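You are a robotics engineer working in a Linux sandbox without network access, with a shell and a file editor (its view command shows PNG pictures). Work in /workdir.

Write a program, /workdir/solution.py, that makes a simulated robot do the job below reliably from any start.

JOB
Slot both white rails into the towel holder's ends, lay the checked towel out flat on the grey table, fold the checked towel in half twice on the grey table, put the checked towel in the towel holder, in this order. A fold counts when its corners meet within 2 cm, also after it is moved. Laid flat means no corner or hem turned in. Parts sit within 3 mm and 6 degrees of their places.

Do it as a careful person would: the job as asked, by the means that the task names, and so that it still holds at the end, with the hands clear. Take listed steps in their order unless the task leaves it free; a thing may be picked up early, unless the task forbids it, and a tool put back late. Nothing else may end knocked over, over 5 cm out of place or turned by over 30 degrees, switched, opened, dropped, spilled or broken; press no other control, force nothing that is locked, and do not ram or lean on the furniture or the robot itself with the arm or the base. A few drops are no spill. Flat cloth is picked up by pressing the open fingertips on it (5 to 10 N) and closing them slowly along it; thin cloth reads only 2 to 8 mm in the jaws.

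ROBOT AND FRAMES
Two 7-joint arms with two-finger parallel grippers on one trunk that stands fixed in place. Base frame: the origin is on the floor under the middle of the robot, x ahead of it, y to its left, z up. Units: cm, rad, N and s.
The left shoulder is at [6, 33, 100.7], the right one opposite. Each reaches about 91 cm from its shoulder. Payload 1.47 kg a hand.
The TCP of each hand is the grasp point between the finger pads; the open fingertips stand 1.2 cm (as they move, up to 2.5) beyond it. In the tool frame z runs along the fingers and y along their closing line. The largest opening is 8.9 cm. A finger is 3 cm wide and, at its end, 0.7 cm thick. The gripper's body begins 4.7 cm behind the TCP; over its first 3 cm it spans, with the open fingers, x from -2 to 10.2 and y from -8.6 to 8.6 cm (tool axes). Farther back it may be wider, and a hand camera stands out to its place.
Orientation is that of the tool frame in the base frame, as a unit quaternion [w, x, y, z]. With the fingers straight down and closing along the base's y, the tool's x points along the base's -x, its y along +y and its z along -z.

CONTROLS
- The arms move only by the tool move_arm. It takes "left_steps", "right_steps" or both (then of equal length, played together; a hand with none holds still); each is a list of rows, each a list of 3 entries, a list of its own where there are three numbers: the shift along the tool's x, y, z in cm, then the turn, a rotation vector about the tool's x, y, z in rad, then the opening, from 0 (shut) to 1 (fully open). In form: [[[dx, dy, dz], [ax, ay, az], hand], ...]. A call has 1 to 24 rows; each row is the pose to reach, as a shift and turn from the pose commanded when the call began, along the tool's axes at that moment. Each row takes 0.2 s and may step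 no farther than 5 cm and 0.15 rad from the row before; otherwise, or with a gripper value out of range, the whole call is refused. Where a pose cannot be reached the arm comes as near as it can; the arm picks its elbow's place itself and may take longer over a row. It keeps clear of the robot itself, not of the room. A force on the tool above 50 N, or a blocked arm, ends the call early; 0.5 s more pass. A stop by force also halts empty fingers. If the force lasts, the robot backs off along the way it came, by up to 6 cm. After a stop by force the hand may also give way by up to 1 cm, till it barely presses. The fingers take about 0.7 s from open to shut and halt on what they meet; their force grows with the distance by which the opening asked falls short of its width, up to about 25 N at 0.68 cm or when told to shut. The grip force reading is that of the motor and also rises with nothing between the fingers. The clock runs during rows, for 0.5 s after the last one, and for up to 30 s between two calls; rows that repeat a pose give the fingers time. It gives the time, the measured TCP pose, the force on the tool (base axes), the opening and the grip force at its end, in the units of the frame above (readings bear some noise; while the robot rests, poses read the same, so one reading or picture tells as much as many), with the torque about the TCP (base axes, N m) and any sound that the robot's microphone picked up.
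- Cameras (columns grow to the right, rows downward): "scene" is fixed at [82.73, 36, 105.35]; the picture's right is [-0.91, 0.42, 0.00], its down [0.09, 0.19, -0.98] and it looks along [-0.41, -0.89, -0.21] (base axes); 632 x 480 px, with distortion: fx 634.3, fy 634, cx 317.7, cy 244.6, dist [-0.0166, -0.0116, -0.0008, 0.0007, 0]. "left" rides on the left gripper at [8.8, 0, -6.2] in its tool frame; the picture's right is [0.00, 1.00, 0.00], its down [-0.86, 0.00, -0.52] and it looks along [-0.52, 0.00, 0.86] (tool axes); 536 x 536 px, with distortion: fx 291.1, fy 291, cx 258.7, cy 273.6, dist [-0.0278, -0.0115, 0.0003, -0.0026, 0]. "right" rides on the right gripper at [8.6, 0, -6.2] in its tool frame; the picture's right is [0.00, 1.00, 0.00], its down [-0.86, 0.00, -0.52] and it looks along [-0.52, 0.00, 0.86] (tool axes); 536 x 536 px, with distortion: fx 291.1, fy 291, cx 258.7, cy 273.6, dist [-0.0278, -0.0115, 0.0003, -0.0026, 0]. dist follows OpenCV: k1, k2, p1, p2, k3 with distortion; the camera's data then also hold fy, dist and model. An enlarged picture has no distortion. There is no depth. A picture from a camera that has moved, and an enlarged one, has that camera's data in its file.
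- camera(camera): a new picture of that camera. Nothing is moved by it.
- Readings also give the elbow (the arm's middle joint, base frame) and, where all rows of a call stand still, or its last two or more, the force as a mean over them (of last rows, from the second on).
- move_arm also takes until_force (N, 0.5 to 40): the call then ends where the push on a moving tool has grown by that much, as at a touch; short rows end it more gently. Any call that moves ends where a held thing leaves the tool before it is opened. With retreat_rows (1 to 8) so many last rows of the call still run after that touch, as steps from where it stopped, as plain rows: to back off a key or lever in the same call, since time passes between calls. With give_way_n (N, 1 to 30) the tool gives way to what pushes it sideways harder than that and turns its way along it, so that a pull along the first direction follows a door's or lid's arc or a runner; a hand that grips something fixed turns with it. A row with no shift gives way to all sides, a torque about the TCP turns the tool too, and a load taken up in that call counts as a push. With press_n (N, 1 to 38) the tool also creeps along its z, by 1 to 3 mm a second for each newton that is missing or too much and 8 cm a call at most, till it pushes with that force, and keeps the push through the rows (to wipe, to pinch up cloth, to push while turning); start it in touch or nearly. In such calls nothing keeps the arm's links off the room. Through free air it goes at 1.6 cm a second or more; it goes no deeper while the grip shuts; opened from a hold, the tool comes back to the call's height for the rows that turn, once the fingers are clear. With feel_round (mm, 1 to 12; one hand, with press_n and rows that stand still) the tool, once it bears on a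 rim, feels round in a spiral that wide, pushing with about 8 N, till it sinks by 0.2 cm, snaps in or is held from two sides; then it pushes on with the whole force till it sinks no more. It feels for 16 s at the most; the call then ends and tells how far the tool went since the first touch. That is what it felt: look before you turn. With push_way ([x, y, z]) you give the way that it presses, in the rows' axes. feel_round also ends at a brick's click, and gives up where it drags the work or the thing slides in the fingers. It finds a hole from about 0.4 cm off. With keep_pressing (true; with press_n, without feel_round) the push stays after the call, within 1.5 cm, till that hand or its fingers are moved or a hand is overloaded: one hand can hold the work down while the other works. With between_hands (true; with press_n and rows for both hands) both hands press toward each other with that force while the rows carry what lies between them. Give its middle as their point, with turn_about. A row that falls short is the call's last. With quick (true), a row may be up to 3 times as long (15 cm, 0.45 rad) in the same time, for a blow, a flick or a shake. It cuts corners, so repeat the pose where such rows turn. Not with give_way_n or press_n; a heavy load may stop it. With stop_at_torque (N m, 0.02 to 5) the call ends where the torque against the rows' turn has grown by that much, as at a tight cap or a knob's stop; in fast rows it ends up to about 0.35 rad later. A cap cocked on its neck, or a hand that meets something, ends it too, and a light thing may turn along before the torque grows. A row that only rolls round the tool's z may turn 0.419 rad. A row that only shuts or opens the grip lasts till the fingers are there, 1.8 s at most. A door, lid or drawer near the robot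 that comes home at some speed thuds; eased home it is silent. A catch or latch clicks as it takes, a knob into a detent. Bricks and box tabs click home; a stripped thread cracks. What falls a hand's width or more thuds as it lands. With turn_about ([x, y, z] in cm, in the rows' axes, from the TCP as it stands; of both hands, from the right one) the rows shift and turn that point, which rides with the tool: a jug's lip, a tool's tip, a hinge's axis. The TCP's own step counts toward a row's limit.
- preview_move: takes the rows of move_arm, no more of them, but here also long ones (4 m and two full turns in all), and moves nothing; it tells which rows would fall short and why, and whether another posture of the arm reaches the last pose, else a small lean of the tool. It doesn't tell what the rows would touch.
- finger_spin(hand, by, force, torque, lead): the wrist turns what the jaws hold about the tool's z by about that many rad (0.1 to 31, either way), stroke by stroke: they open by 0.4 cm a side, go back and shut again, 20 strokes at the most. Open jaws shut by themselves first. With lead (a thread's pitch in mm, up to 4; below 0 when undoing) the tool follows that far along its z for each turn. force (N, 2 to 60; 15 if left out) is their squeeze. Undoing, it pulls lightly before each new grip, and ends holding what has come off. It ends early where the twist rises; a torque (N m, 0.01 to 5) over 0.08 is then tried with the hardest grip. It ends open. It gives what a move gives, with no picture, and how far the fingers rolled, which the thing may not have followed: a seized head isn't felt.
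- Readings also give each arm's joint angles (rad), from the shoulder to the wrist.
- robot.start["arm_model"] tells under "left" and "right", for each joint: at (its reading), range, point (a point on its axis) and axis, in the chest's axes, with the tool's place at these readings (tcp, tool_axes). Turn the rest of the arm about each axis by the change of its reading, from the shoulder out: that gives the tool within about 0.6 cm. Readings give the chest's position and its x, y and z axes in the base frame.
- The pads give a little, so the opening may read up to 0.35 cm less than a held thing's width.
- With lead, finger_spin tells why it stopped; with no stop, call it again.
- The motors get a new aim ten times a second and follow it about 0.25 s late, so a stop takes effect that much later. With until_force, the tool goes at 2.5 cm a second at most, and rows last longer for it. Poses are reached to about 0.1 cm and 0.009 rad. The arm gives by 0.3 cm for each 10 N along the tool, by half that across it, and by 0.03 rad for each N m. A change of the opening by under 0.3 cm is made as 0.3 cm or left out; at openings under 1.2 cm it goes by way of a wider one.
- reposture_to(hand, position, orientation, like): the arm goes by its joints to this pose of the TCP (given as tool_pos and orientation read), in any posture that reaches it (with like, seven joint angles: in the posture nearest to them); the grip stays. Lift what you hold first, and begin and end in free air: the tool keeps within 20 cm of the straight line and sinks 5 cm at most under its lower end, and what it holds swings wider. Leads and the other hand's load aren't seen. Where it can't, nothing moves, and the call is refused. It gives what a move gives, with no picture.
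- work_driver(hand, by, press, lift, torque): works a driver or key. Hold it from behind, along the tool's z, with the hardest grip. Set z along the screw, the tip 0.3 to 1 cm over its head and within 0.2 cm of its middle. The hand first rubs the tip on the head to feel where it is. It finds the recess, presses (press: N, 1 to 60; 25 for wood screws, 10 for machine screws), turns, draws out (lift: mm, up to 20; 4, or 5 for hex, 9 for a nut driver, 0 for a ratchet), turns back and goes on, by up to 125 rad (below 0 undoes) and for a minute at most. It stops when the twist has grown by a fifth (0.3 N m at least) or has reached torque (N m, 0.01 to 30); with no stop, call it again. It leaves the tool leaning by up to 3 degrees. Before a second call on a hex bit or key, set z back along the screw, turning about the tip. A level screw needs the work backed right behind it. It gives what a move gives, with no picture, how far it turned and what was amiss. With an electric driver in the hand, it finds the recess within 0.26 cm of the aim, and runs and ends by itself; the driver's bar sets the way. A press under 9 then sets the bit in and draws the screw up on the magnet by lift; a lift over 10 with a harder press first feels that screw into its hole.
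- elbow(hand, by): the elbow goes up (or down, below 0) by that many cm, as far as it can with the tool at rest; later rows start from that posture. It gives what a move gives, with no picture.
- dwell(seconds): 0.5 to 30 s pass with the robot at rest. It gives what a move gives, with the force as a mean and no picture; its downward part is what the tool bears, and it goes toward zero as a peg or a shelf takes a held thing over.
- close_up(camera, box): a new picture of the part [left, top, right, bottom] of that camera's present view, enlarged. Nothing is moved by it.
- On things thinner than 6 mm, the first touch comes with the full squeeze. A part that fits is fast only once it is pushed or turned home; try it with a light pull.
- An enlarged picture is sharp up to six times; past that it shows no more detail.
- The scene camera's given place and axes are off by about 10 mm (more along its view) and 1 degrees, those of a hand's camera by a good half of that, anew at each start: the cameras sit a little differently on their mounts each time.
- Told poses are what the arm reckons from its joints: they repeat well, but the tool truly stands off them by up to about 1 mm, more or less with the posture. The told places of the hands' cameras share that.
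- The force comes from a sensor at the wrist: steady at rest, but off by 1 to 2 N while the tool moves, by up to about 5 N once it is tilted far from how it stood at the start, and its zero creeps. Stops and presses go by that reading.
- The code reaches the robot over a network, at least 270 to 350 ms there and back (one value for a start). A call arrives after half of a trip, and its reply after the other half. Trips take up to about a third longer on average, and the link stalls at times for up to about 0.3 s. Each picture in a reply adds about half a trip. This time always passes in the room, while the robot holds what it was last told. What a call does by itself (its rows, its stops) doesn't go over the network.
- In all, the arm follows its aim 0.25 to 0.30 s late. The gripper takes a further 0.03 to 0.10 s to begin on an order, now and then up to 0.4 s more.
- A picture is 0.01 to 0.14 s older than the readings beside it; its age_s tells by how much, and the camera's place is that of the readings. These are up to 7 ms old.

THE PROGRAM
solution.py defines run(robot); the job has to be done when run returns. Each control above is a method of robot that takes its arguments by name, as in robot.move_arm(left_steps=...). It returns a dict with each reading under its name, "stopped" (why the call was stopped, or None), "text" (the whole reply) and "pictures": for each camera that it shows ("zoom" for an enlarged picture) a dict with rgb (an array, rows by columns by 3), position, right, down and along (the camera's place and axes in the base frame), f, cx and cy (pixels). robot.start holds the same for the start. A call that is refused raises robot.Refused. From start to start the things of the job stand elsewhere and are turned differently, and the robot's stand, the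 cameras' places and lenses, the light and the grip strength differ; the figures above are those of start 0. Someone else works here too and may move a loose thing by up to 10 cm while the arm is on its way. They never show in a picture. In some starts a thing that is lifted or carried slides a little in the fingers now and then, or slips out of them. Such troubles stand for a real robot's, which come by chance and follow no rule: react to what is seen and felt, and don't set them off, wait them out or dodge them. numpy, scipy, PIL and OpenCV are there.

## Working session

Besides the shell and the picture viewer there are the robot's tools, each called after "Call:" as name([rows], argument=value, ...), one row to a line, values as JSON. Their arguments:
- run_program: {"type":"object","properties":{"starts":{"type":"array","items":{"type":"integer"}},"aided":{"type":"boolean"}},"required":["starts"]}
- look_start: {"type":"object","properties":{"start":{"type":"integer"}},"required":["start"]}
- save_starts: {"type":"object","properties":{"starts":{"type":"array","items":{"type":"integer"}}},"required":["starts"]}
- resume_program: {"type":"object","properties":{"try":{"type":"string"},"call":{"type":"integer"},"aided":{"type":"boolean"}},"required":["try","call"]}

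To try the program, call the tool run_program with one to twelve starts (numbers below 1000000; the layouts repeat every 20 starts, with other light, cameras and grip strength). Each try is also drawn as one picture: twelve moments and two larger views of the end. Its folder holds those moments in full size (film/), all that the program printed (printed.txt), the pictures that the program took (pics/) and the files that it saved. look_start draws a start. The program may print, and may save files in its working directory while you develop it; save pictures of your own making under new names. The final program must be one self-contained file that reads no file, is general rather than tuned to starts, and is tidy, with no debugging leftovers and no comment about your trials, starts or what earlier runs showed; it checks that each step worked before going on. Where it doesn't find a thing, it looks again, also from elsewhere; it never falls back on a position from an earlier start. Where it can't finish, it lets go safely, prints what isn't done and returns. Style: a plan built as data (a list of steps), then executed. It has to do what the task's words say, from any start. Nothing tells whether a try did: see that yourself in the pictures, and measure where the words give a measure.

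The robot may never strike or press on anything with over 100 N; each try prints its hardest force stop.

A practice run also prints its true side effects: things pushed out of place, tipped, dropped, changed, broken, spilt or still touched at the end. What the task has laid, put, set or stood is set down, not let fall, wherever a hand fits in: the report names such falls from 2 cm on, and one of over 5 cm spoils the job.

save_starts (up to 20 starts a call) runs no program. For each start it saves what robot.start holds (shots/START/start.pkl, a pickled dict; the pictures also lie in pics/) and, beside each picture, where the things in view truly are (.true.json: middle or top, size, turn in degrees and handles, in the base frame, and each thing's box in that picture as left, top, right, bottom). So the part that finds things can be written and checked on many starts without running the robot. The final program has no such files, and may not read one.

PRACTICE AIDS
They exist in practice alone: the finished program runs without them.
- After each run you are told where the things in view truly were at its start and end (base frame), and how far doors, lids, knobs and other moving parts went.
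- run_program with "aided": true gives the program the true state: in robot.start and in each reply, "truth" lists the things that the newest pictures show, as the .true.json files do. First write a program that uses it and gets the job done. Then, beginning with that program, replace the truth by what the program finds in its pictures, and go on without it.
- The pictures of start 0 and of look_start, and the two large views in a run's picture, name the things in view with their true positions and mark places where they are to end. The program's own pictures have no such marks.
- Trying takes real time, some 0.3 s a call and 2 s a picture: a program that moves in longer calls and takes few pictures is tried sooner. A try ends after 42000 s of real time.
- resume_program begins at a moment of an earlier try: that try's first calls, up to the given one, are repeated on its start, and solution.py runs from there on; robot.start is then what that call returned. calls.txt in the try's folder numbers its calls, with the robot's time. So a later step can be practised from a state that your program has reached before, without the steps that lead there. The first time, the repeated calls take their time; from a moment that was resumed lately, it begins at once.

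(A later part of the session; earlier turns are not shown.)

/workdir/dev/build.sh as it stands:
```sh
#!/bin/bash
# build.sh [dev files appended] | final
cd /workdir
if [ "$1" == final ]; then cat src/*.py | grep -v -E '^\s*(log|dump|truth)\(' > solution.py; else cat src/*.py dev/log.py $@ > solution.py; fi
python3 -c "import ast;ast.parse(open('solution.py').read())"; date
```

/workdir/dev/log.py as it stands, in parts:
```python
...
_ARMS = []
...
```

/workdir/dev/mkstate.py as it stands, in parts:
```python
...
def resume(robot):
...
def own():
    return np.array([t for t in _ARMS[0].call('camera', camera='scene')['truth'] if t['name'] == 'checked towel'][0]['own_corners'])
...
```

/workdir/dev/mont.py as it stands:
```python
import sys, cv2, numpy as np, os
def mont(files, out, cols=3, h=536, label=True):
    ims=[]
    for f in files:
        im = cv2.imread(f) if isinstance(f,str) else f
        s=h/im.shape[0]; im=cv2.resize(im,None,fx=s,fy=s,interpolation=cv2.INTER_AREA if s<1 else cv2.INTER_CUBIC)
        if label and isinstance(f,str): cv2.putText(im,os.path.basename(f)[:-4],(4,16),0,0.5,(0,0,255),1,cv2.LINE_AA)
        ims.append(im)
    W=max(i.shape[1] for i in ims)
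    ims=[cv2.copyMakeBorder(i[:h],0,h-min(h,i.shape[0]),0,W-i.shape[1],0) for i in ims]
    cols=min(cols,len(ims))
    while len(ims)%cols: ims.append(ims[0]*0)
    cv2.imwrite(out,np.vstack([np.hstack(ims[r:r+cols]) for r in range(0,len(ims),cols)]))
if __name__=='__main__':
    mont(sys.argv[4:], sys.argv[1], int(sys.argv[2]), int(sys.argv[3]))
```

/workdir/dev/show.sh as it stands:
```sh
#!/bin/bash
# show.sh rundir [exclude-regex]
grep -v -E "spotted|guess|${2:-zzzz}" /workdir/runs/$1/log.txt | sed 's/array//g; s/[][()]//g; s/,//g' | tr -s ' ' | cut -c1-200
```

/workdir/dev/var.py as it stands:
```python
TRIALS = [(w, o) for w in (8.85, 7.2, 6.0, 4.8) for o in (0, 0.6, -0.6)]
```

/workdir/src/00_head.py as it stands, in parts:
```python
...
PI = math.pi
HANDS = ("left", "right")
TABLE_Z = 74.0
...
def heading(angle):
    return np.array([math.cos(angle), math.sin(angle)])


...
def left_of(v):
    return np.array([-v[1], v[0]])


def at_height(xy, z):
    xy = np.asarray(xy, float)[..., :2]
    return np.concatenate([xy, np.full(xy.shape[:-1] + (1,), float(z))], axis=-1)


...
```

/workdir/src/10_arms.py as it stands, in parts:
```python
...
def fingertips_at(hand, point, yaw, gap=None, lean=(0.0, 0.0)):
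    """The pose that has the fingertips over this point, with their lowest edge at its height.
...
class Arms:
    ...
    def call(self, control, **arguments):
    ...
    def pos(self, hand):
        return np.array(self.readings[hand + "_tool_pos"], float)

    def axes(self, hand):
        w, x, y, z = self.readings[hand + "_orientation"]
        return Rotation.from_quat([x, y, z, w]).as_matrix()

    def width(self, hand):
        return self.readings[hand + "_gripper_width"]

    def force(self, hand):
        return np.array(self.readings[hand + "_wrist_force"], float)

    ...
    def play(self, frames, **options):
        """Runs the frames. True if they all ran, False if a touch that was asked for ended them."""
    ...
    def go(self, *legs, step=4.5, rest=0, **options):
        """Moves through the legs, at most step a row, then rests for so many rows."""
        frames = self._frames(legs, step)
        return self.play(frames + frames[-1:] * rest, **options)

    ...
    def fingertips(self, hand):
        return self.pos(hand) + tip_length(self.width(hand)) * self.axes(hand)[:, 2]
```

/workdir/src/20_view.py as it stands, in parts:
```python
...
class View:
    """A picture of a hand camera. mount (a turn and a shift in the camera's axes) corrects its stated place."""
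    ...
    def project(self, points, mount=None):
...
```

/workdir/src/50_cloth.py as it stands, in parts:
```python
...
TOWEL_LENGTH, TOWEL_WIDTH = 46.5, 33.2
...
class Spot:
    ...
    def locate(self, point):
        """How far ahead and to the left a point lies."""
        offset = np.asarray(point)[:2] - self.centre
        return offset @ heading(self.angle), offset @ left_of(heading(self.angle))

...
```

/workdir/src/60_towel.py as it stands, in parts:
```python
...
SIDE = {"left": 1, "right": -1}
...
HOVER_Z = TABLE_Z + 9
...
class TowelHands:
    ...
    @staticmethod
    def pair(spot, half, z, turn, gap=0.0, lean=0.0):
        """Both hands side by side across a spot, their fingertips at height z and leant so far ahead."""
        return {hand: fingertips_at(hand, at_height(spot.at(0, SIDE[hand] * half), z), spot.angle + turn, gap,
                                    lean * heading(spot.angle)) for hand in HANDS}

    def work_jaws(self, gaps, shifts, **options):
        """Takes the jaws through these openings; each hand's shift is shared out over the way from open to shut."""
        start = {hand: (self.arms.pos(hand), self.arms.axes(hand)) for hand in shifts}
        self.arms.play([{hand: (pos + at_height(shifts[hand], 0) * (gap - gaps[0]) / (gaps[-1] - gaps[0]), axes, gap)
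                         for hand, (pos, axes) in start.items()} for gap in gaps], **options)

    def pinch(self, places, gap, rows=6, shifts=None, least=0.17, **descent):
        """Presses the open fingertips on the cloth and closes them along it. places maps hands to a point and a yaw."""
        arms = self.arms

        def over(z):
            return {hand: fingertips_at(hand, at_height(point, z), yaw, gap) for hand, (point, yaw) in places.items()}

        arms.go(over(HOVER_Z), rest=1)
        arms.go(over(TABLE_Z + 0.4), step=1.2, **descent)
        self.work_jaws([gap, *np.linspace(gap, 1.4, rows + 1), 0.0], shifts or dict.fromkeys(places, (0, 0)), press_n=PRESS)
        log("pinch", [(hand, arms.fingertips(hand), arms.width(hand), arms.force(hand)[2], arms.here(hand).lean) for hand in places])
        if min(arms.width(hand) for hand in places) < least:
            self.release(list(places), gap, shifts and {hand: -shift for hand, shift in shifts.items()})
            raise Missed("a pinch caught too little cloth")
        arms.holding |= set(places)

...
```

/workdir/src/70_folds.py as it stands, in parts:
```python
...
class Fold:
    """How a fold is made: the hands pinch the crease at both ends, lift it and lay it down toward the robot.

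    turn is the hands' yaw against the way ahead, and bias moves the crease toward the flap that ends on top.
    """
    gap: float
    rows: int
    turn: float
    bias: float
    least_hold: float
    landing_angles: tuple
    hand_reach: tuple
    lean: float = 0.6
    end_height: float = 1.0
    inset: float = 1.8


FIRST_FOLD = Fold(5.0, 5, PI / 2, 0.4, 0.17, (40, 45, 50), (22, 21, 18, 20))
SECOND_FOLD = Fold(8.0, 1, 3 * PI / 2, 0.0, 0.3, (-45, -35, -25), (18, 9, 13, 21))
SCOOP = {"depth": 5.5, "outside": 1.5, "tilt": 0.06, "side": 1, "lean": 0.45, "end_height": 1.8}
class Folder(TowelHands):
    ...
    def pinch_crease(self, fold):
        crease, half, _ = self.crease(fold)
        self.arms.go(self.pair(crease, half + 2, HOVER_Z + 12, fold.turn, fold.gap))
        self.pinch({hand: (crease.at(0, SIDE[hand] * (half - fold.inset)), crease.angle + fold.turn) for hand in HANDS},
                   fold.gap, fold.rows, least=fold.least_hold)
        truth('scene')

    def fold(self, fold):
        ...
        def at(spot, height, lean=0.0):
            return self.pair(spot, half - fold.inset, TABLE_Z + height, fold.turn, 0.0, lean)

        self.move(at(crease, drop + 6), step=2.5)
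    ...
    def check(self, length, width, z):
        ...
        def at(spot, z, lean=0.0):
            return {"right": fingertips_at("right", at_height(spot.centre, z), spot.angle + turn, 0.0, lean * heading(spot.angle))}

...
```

View /workdir/tmp/m.png

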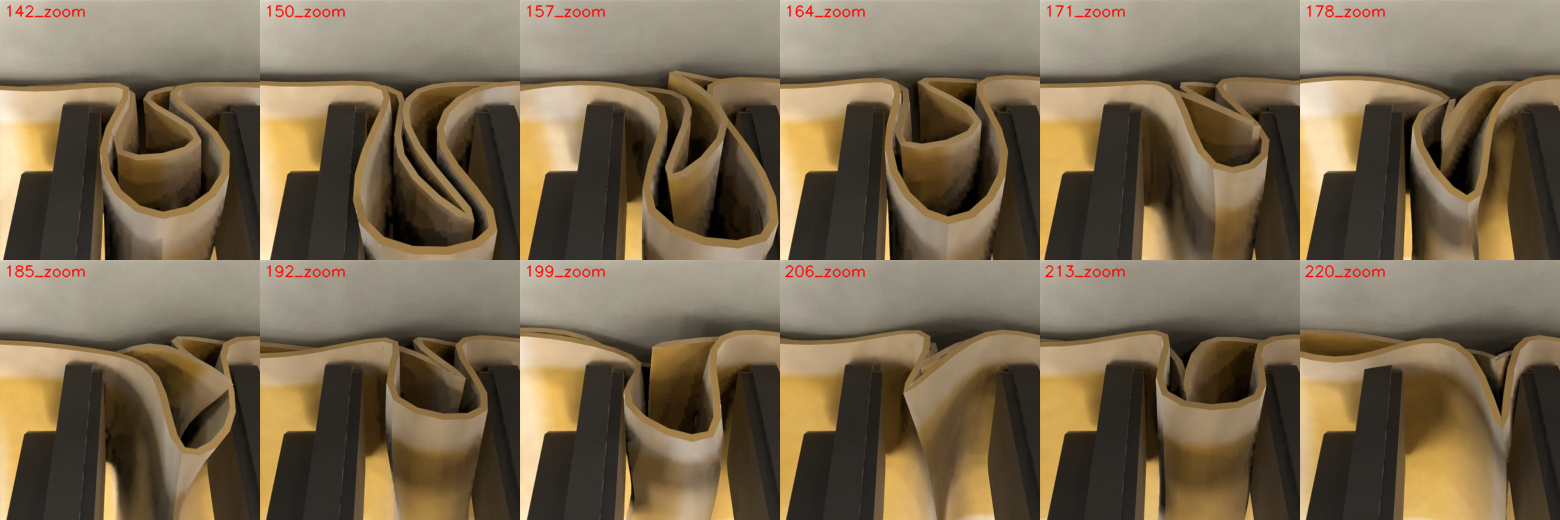

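```bash
cd /workdir
python3 - <<'EOF'
import re
p='src/60_towel.py'; s=open(p).read()
s=s.replace('''    def pair(spot, half, z, turn, gap=0.0, lean=0.0):
        """Both hands side by side across a spot, their fingertips at height z and leant so far ahead."""
        return {hand: fingertips_at(hand, at_height(spot.at(0, SIDE[hand] * half), z), spot.angle + turn, gap,
                                    lean * heading(spot.angle)) for hand in HANDS}
''','''    def pair(spot, half, z, turn, gap=0.0, lean=0.0, toe=0.0):
        """Both hands side by side across a spot, with their fingertips at height z.

        The fingers point ahead by lean, and toward each other by toe.
        """
        ahead = heading(spot.angle)
        return {hand: fingertips_at(hand, at_height(spot.at(0, SIDE[hand] * half), z), spot.angle + turn, gap,
                                    lean * ahead - SIDE[hand] * toe * left_of(ahead)) for hand in HANDS}
''')
s=s.replace('''        """Presses the open fingertips on the cloth and closes them along it. places maps hands to a point and a yaw."""
        arms = self.arms

        def over(z):
            return {hand: fingertips_at(hand, at_height(point, z), yaw, gap) for hand, (point, yaw) in places.items()}
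''','''        """Presses the open fingertips on the cloth and closes them along it.

        places maps hands to a point, a yaw and, if wanted, a lean.
        """
        arms = self.arms

        def over(z):
            return {hand: fingertips_at(hand, at_height(point, z), yaw, gap, *lean) for hand, (point, yaw, *lean) in places.items()}
''')
open(p,'w').write(s)
p='src/70_folds.py'; s=open(p).read()
s=s.replace('''    inset: float = 1.8
''','''    inset: float = 1.8
    toe: float = 0.0
''')
s=s.replace('''FIRST_FOLD = Fold(5.0, 5, PI / 2, 0.4,''','''FIRST_FOLD = Fold(5.0, 5, PI / 2, 0.95,''')
s=s.replace('''SECOND_FOLD = Fold(8.0, 1, 3 * PI / 2, 0.0, 0.3, (-45, -35, -25), (18, 9, 13, 21))''','''SECOND_FOLD = Fold(5.0, 5, 3 * PI / 2, 0.0, 0.17, (-45, -35, -25), (18, 9, 13, 21), toe=0.25)''')
s=s.replace('''        self.pinch({hand: (crease.at(0, SIDE[hand] * (half - fold.inset)), crease.angle + fold.turn) for hand in HANDS},
                   fold.gap, fold.rows, least=fold.least_hold)''','''        self.pinch({hand: (crease.at(0, SIDE[hand] * (half - fold.inset)), crease.angle + fold.turn,
                           -SIDE[hand] * fold.toe * left_of(heading(crease.angle))) for hand in HANDS},
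                   fold.gap, fold.rows, least=fold.least_hold)''')
s=s.replace("fold.turn, 0.0, lean)\n","fold.turn, 0.0, lean, fold.toe)\n")
open(p,'w').write(s)
EOF
python3 dev/mkstate.py 039_start107:236.5 039_start112:243.0 039_start107:286.0 039_start112:287.8
cat > dev/h4.py <<'EOF'
def rel(spot, tag, top=None):
    C = own(); L = np.array([spot.locate(c) for c in C])
    print(tag, 'ahead', L[:, 0], 'left', L[:, 1], 'z', C[:, 2] - 74, 'jaws', _ARMS[0].width('left'), _ARMS[0].width('right'),
          'spread %.2f' % max(np.linalg.norm(a - b) for a in C for b in C))
def run(robot):
    start, plan, arms, eye, work, sp, fo = resume(robot)
    f1, f2 = replace(FIRST_FOLD, **V1), replace(SECOND_FOLD, **V2)
    if robot.start['t'] < 260:
        fo.pinch_crease(f1); fo.fold(f1); fo.check(TOWEL_WIDTH, TOWEL_LENGTH / 2, TABLE_Z + 0.4)
    crease, half, flap = fo.crease(f2)
    print('half', half)
    rel(crease, 'half-folded')
    jaws = fo.work_jaws
    def staged(gaps, shifts, **o):
        if 'press_n' not in o: return jaws(gaps, shifts, **o)
        jaws([gaps[0], *np.linspace(gaps[0], 2.6, 4), 2.6], shifts, **o); arms.call('close_up', camera='left', box=[168, 280, 348, 460])
        jaws([2.6, 2.0, 1.4, 0.0], shifts, **o); arms.call('close_up', camera='left', box=[168, 280, 348, 460])
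    fo.work_jaws = staged
    fo.pinch_crease(f2)
    rel(crease, 'pinched')
    move = fo.move; n = [0]
    def moved(*a, **k):
        move(*a, **k); n[0] += 1
        if n[0] == 1:
            rel(crease, 'hanging')
            pic = arms.call('camera', camera='scene')['pictures']['scene']
            u, v = View(pic, np.zeros(6)).project(arms.fingertips('left')[None])[0]
            v = min(v, 410); arms.call('close_up', camera='scene', box=[int(u - 60), int(v - 50), int(u + 60), int(v + 69)])
    fo.move = moved
    fo.fold(f2)
    fo.check(TOWEL_LENGTH / 2, TOWEL_WIDTH / 2, TABLE_Z + 0.8)
    rel(fo.landing, 'laid')
EOF
echo "V1, V2 = {}, {}" > dev/var.py; bash dev/build.sh dev/states.py dev/var.py dev/h4.py
```

```text
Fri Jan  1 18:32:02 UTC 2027
```

Call:
resume_program(try="039_start107", call=88, aided=true)

```text
start 107: the program crashed; ended at 336 s after 44 calls; force stops 0; side effects: none; picture: runs/046_start107/film.png
truly, at the start (base frame, cm): towel holder middle [59.2, -48.1, 76.5], turned -143.0 degrees; white rail middle [62.1, -45.9, 76.9], turned -53.0 degrees; white rail middle [56.3, -50.2, 76.9], turned -53.0 degrees; checked towel middle [61.0, -10.1, 76.3], its own corners [[51.2, -11.8, 74.1], [57.9, -19.6, 74.9], [74.2, -1.7, 74.1], [55.2, -13.6, 78.7]], 18% lying open; grey table top [73.5, -23.0, 74.0], turned 90.0 degrees; towel holder top [59.2, -48.1, 74.8], turned -143.0 degrees
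truly, at the end (base frame, cm): towel holder middle [58.4, -49.7, 76.5], turned -138.0 degrees; white rail middle [61.1, -47.2, 76.9], turned -48.0 degrees; white rail middle [55.7, -52.0, 76.9], turned -48.0 degrees; checked towel middle [48.1, 5.1, 75.2], its own corners [[54.7, 18.7, 74.2], [44.0, 13.2, 74.1], [56.7, 0.9, 74.1], [59.1, -5.7, 74.1]], 29% lying open; grey table top [73.5, -23.0, 74.0], turned 90.0 degrees
half 11.329403259508075
half-folded ahead [ 15.34 -17.5  -15.12  17.4 ] left [11.72 10.06  6.7  11.74] z [0.7 0.1 0.1 0.1] jaws 8.87 8.87 spread 34.94
pinched ahead [ 13.43 -15.09 -13.3   15.27] left [11.83 10.75  7.17 11.8 ] z [0.6 0.1 0.1 0.1] jaws 1.29 0.71 spread 30.38
hanging ahead [ 0.02  0.01 -2.61  3.11] left [11.28  9.72 -1.25 -2.37] z [7.1 5.4 0.8 0.1] jaws 1.29 0.37 spread 15.65
Traceback (most recent call last):
  File "solution.py", line 1833, in run
    fo.check(TOWEL_LENGTH / 2, TOWEL_WIDTH / 2, TABLE_Z + 0.8)
    ~~~~~~~~^^^^^^^^^^^^^^^^^^^^^^^^^^^^^^^^^^^^^^^^^^^^^^^^^^
  File "solution.py", line 1617, in check
    raise Trouble("the towel's corners do not meet")
<run_path>.Trouble: the towel's corners do not meet
```

```bash
cd /workdir; d=$(ls -d runs/*/ | tail -1); grep -E "^pinch|^folded|^spot" $d/log.txt; python3 dev/mont.py tmp/m.png 4 400 $d/pics/*zoom.png $(ls $d/pics/*right.png | tail -1)
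```

```text
pinch [['left', array([71.14,  7.23, 74.17]), 0.48, 6.8, array([ 0.01, -0.  ])], ['right', array([ 62.67, -21.02,  74.22]), 0.48, 6.3, array([ 0.01, -0.  ])]]
spot [59.   -6.07] 50.0 4.5 2.2
folded [34.54 21.51 33.53 23.82] 0.8 [34.72, 23.75] [ 80.06  -7.83  52.17  12.54  38.86  -4.36  64.55 -25.91]
pinch [['left', array([65.14,  0.69, 74.65]), 1.29, 8.2, array([-0.15, -0.2 ])], ['right', array([ 53.12, -13.62,  74.52]), 0.71, 6.9, array([0.17, 0.19])]]
spot [54.   -5.07] -25.0 7.0 3.6
folded [25.07 23.72 22.13 16.1 ] 2.7 [26.49, 23.65] [43.62 23.9  35.62  0.14 57.82 -8.24 56.18 13.83]
```

View /workdir/tmp/m.png

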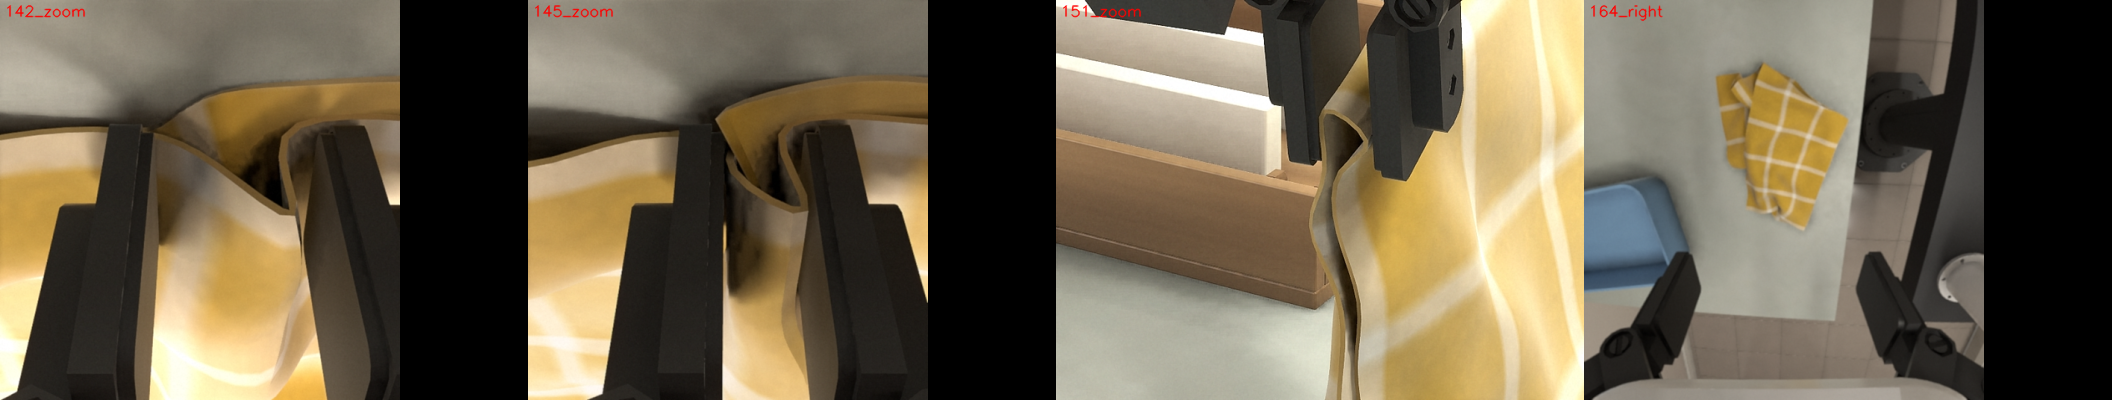

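```bash
cd /workdir; bash dev/show.sh 046_start107 | head -14; python3 - <<'EOF'
import cv2, numpy as np
im=cv2.imread('/workdir/runs/044_start107/pics/147_zoom.png'); print(im.shape)
EOF
cat runs/044_start107/pics/147_zoom.json; ls runs/046_start107/pics | grep png | tr '\n' ' '
```

```text
pinch 'left' 71.14 7.23 74.17 0.48 6.8 0.01 -0. 'right' 62.67 -21.02 74.22 0.48 6.3 0.01 -0. 
 TRUTH 16.7 -21.6 0.2 25.0 10.4 0.1 -16.5 21.8 0.1 -25.3 -10.6 0.1 66.07 -6.7 0.92 75.7 pairs 43.4 43. 33.1 33.6 54.6 54.5
spot 59. -6.07 50.0 4.5 2.2
 moved 258.9 'left' 70.83 7.31 100.24 0.24 'right' 62.53 -21.29 100.31 0.24
 TRUTH -3.5 -14.9 4.2 5.6 16.4 6.2 4.1 14.8 2.4 -6.2 -16.4 4.4 65.9 -7.02 0.07 101.9 pairs 3.1 4.4 32.7 32.9 30.7 34.9
 moved 264.2 'left' 60.21 18.43 100.85 0.24 'right' 82.95 -0.78 101.28 0.24
 TRUTH 12.3 -9.5 6.4 -12.6 11.5 6.5 -12.2 10.0 3.0 12.6 -12.0 5.6 72.33 8.1 0.08 103.0 pairs 2.6 3.8 32.6 33.3 31.5 34.5
 moved 270.0 'left' 40.83 -4.45 74.93 0.24 'right' 63.8 -23.66 74.99 0.24
cloth 59.12 -6.53 777.32 0.2 0.3 0.6 0.6
folded 34.54 21.51 33.53 23.82 0.8 34.72 23.75 80.06 -7.83 52.17 12.54 38.86 -4.36 64.55 -25.91
 TRUTH 12.9 -8.4 0.7 -13.5 11.2 0.1 -13.8 7.0 0.1 14.5 -9.8 0.1 65.33 1.35 0.5 76.2 pairs 2.1 4.1 32.9 32.9 30.9 34.9
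pinch 'left' 65.14 0.69 74.65 1.29 8.2 -0.15 -0.2 'right' 53.12 -13.62 74.52 0.71 6.9 0.17 0.19
 TRUTH 11.2 -7.4 0.6 -11.5 9.9 0.1 -12.4 6.0 0.1 12.6 -8.6 0.1 65.58 1.58 0.44 77.2 pairs 1.9 4. 28.5 29. 27.1 30.4
spot 54. -5.07 -25.0 7.0 3.6
(536, 536, 3)
{"position": [70.97, 8.0, 83.09], "right": [0.7707, -0.6371, 0.011], "down": [-0.5494, -0.6556, 0.518], "along": [-0.3228, -0.4052, -0.8553], "f": 627.2, "cx": 267.3, "cy": 7.7, "age_s": 0.027}122_scene.png 124_scene.png 126_scene.png 134_right.png 136_right.png 137_scene.png 142_zoom.png 145_zoom.png 146_scene.png 147_scene.png 149_scene.png 150_scene.png 151_zoom.png 152_scene.png 154_scene.png 162_right.png 164_right.png 
```

```bash
cd /workdir
python3 - <<'EOF'
p='src/70_folds.py'; s=open(p).read()
s=s.replace("Fold(5.0, 5, PI / 2, 0.95,","Fold(5.0, 5, PI / 2, 0.0,").replace(", toe=0.25)",")")
open(p,'w').write(s)
EOF
cat > dev/h5.py <<'EOF'
TOP = {107: (0, 1), 112: (0, 1), 102: (3, 2), 108: (3, 2), 103: (3, 2)}
def run(robot):
    start, plan, arms, eye, work, sp, fo = resume(robot)
    fold = SECOND_FOLD
    crease, half, flap = fo.crease(fold)
    top = list(TOP[start]); low = [3 - k for k in top]
    def show(tag, hanging=False):
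        C = own()
        out = arms.fingertips('left')[2] - C[:, 2] if hanging else np.array([abs(crease.locate(c)[0]) for c in C])
        side = np.array([crease.locate(c)[1] for c in C])
        print(tag, 'top', out[top], side[top], 'low-top', out[low] - out[top], 'side', side[low] - side[top], 'jaws', arms.width('left'), arms.width('right'))
    def shot(): arms.call('close_up', camera='left', box=[168, 280, 348, 460])
    print(start, VAR); w, lift, inset = VAR['w'], VAR['lift'], VAR['inset']
    yaw = crease.angle + fold.turn
    L, R = crease.at(0, half - inset), crease.at(0, -(half - fold.inset))
    arms.go(fo.pair(crease, half + 2, HOVER_Z + 12, fold.turn, w))
    arms.go({'left': fingertips_at('left', at_height(L, TABLE_Z + 4), yaw, w)})
    fo.pinch({'right': (R, yaw)}, 4.8, 5, least=0)
    span = 2 * half - fold.inset
    fo.move({'right': fingertips_at('right', at_height(R + (span - math.sqrt(span**2 - lift**2)) * left_of(heading(crease.angle)), TABLE_Z + 0.3 + lift), yaw, 0)}, step=1.5)
    show('seeded'); shot()
    arms.go({'left': fingertips_at('left', at_height(L, TABLE_Z + 0.4), yaw, w)}, step=1.2)
    fo.work_jaws([w, *np.linspace(w, 2.6, 4), 2.6], {'left': (0, 0)}, press_n=7); shot()
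    fo.work_jaws([2.6, 2.0, 1.4, 0.0], {'left': (0, 0)}, press_n=7); shot()
    arms.holding.add('left')
    show('pinched')
    half, drop = half - fold.inset, flap - w / 2
    fo.move(fo.pair(crease, half, TABLE_Z + drop + 6, fold.turn), step=2.5, rest=2)
    show('hanging', True)
    pic = arms.call('camera', camera='scene')['pictures']['scene']
    u, v = View(pic, np.zeros(6)).project(arms.fingertips('left')[None])[0]
    v = min(v, 410); arms.call('close_up', camera='scene', box=[int(u - 60), int(v - 50), int(u + 60), int(v + 69)])
EOF
echo "VAR = dict(w=4.8, lift=4, inset=1.8)" > dev/var.py; bash dev/build.sh dev/states.py dev/var.py dev/h5.py
```

```text
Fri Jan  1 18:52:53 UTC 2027
```

Call:
resume_program(try="039_start107", call=106, aided=true)

```text
start 107: the program ran to its end; ended at 325 s after 18 calls; force stops 0; side effects: glass towel is still touched; picture: runs/047_start107/film.png
truly, at the start (base frame, cm): towel holder middle [59.2, -48.1, 76.5], turned -143.0 degrees; white rail middle [62.1, -45.9, 76.9], turned -53.0 degrees; white rail middle [56.3, -50.2, 76.9], turned -53.0 degrees; checked towel middle [61.0, -10.1, 76.3], its own corners [[51.2, -11.8, 74.1], [57.9, -19.6, 74.9], [74.2, -1.7, 74.1], [55.2, -13.6, 78.7]], 18% lying open; grey table top [73.5, -23.0, 74.0], turned 90.0 degrees; towel holder top [59.2, -48.1, 74.8], turned -143.0 degrees
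truly, at the end (base frame, cm): towel holder middle [58.4, -49.6, 76.5], turned -138.0 degrees; white rail middle [61.1, -47.2, 76.9], turned -48.0 degrees; white rail middle [55.7, -52.0, 76.9], turned -48.0 degrees; checked towel middle [58.9, -6.1, 86.4], its own corners [[66.5, 2.1, 78.3], [65.6, 2.4, 78.5], [65.8, 2.0, 77.7], [66.0, 2.0, 77.8]], 6% lying open; grey table top [73.5, -23.0, 74.0], turned 90.0 degrees
107 {'w': 4.8, 'lift': 4, 'inset': 1.8}
seeded top [16.7 16.6] [9.92 9.98] low-top [0.05 0.09] side [-0.22 -0.2 ] jaws 4.83 0.31
pinched top [15.36 14.81] [10.76 10.95] low-top [0.11 0.09] side [-0.29 -0.2 ] jaws 0.71 0.31
hanging top [15.25 15.05] [11.23 10.89] low-top [0.5 0.8] side [-0.47 -0.18] jaws 0.71 0.31
```

Call:
resume_program(try="039_start112", call=103, aided=true)

```text
start 112: the program ran to its end; ended at 328 s after 18 calls; force stops 0; side effects: glass towel is still touched; picture: runs/048_start112/film.png
truly, at the start (base frame, cm): towel holder middle [48.4, -33.4, 76.5], turned 101.0 degrees; white rail middle [49.1, -36.9, 76.9], turned -169.0 degrees; white rail middle [47.8, -29.8, 76.9], turned -169.0 degrees; checked towel middle [56.0, -0.1, 76.3], its own corners [[46.2, -1.8, 74.1], [52.9, -9.6, 74.9], [69.2, 8.3, 74.1], [50.2, -3.6, 78.7]], 18% lying open; grey table top [68.5, -13.0, 74.0], turned 90.0 degrees; towel holder top [48.4, -33.4, 74.8], turned 101.0 degrees
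truly, at the end (base frame, cm): towel holder middle [48.4, -33.4, 76.5], turned 101.0 degrees; white rail middle [49.1, -36.9, 76.9], turned -169.0 degrees; white rail middle [47.8, -29.8, 76.9], turned -169.0 degrees; checked towel middle [53.1, 4.6, 86.7], its own corners [[60.9, 12.6, 78.8], [59.4, 13.9, 79.6], [59.1, 13.2, 77.9], [59.7, 12.8, 78.0]], 6% lying open; grey table top [68.5, -13.0, 74.0], turned 90.0 degrees; towel holder top [48.4, -33.4, 74.8], turned 101.0 degrees
112 {'w': 4.8, 'lift': 4, 'inset': 1.8}
seeded top [16.87 16.19] [9.53 9.87] low-top [-0.46  0.77] side [ 0.4  -0.64] jaws 4.75 0.59
pinched top [15.54 14.09] [10.5 11.1] low-top [-0.01  0.83] side [-0.14 -0.56] jaws 0.68 0.59
hanging top [15.19 14.39] [11.07 11.12] low-top [0.8 1.7] side [-0.68 -0.81] jaws 0.29 0.59
```

```bash
cd /workdir; python3 dev/mont.py tmp/m.png 4 360 $(for d in $(ls -d runs/*/ | tail -2); do ls $d/pics/*zoom.png; done)
```

```text
(no output)
```

View /workdir/tmp/m.png

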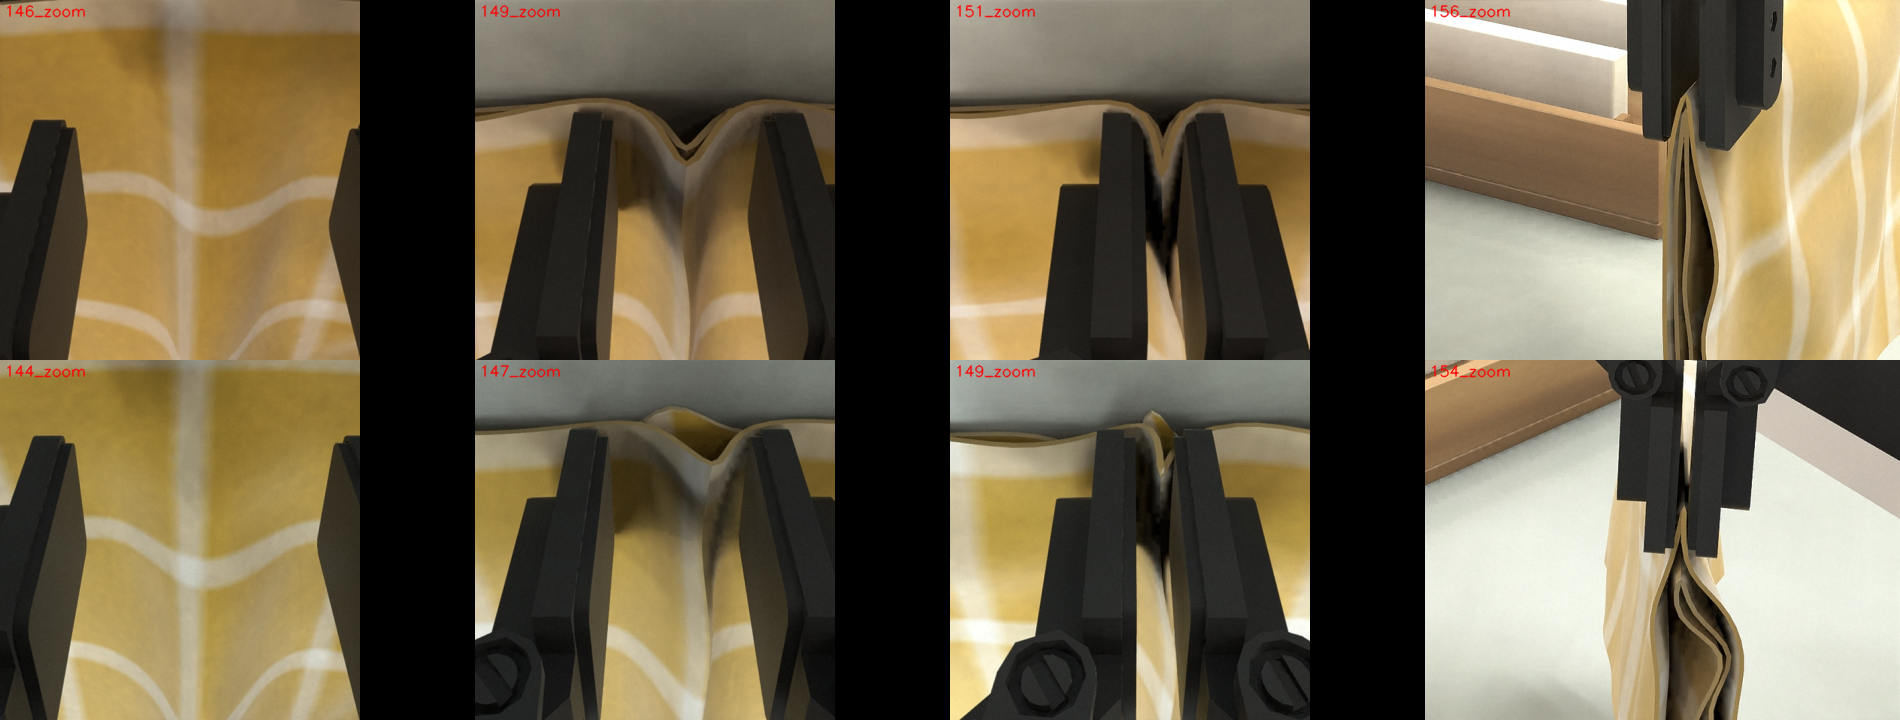

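```bash
cd /workdir
cat > dev/h5.py <<'EOF'
TOP = {107: (0, 1), 112: (0, 1), 102: (3, 2), 108: (3, 2), 103: (3, 2)}
def run(robot):
    start, plan, arms, eye, work, sp, fo = resume(robot)
    fold = SECOND_FOLD
    crease, half, flap = fo.crease(fold)
    top = list(TOP[start]); low = [3 - k for k in top]
    def show(tag, hanging=False):
        C = own()
        out = arms.fingertips('left')[2] - C[:, 2] if hanging else np.array([abs(crease.locate(c)[0]) for c in C])
        side = np.array([crease.locate(c)[1] for c in C])
        print(tag, 'top', out[top], side[top], 'low-top', out[low] - out[top], 'side', side[low] - side[top], 'jaws', arms.width('left'), arms.width('right'), arms.force('left'), arms.force('right'))
    def shot(): arms.call('close_up', camera='left', box=[168, 280, 348, 460])
    print(start, VAR); w, lift, inset = VAR['w'], VAR['lift'], VAR['inset']
    yaw = crease.angle + fold.turn
    L, R = crease.at(0, half - inset), crease.at(0, -(half - fold.inset))
    arms.go(fo.pair(crease, half + 2, HOVER_Z + 12, fold.turn, w))
    arms.go({'left': fingertips_at('left', at_height(L, TABLE_Z + 4), yaw, w)})
    fo.pinch({'right': (R, yaw)}, 4.8, 5, least=0)
    arms.go({'left': fingertips_at('left', at_height(L, TABLE_Z + 0.4), yaw, w)}, step=1.2)
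    arms.play([{'left': (arms.pos('left'), arms.axes('left'), w)}] * 3, press_n=7)
    span = 2 * half - fold.inset - inset - 3
    fo.move(*[{'right': fingertips_at('right', at_height(R + (span - math.sqrt(span**2 - h**2) - VAR['pull'] * h / lift) * left_of(heading(crease.angle)), TABLE_Z + 0.3 + h), yaw, 0)} for h in np.linspace(0, lift, 5)[1:]], step=2)
    show('seeded'); shot()
    fo.work_jaws([w, *np.linspace(w, 2.6, 4), 2.6], {'left': (0, 0)}, press_n=7); shot()
    fo.work_jaws([2.6, 2.0, 1.4, 0.0], {'left': (0, 0)}, press_n=7); shot()
    arms.holding.add('left')
    show('pinched')
    drop = flap - w / 2
    fo.move(fo.pair(crease.moved(0, (fold.inset - inset) / 2), half - (inset + fold.inset) / 2, TABLE_Z + drop + 6, fold.turn), step=2.5, rest=2)
    show('hanging', True)
    pic = arms.call('camera', camera='scene')['pictures']['scene']
    u, v = View(pic, np.zeros(6)).project(arms.fingertips('left')[None])[0]
    v = min(v, 410); arms.call('close_up', camera='scene', box=[int(u - 60), int(v - 50), int(u + 60), int(v + 69)])
EOF
echo "VAR = dict(w=5.2, lift=7, inset=2.2, pull=0.2)" > dev/var.py; bash dev/build.sh dev/states.py dev/var.py dev/h5.py
```

```text
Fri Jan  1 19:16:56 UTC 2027
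```

Call:
resume_program(try="039_start112", call=103, aided=true)

```text
start 112: the program ran to its end; ended at 324 s after 19 calls; force stops 0; side effects: glass towel is still touched; picture: runs/049_start112/film.png
truly, at the start (base frame, cm): towel holder middle [48.4, -33.4, 76.5], turned 101.0 degrees; white rail middle [49.1, -36.9, 76.9], turned -169.0 degrees; white rail middle [47.8, -29.8, 76.9], turned -169.0 degrees; checked towel middle [56.0, -0.1, 76.3], its own corners [[46.2, -1.8, 74.1], [52.9, -9.6, 74.9], [69.2, 8.3, 74.1], [50.2, -3.6, 78.7]], 18% lying open; grey table top [68.5, -13.0, 74.0], turned 90.0 degrees; towel holder top [48.4, -33.4, 74.8], turned 101.0 degrees
truly, at the end (base frame, cm): towel holder middle [48.4, -33.4, 76.5], turned 101.0 degrees; white rail middle [49.1, -36.9, 76.9], turned -169.0 degrees; white rail middle [47.8, -29.8, 76.9], turned -169.0 degrees; checked towel middle [53.3, 4.9, 86.8], its own corners [[61.4, 12.1, 79.0], [58.8, 14.1, 79.8], [58.8, 13.5, 78.2], [59.9, 13.4, 78.3]], 6% lying open; grey table top [68.5, -13.0, 74.0], turned 90.0 degrees; towel holder top [48.4, -33.4, 74.8], turned 101.0 degrees
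112 {'w': 5.2, 'lift': 7, 'inset': 2.2, 'pull': 0.2}
seeded top [16.94 16.05] [9.45 9.86] low-top [-0.47  0.77] side [ 0.26 -0.64] jaws 5.24 0.68 [-1.2  0.2  6.9] [ 0.4  0.6 -0.4]
pinched top [15.57 13.98] [10.   10.66] low-top [-0.14  0.77] side [ 0.01 -0.64] jaws 0.65 0.68 [-0.1 -0.2  8.7] [ 0.3  0.3 -0.5]
hanging top [14.56 13.76] [11.02 10.75] low-top [0.7 1.6] side [ 0.04 -0.32] jaws 0.36 0.68 [-0.9 -1.1 -0.3] [0.7 1.2 0.2]
```

```bash
cd /workdir; python3 dev/mont.py tmp/m.png 4 360 $(for d in $(ls -d runs/*/ | tail -1); do ls $d/pics/*zoom.png; done)
```

```text
(no output)
```

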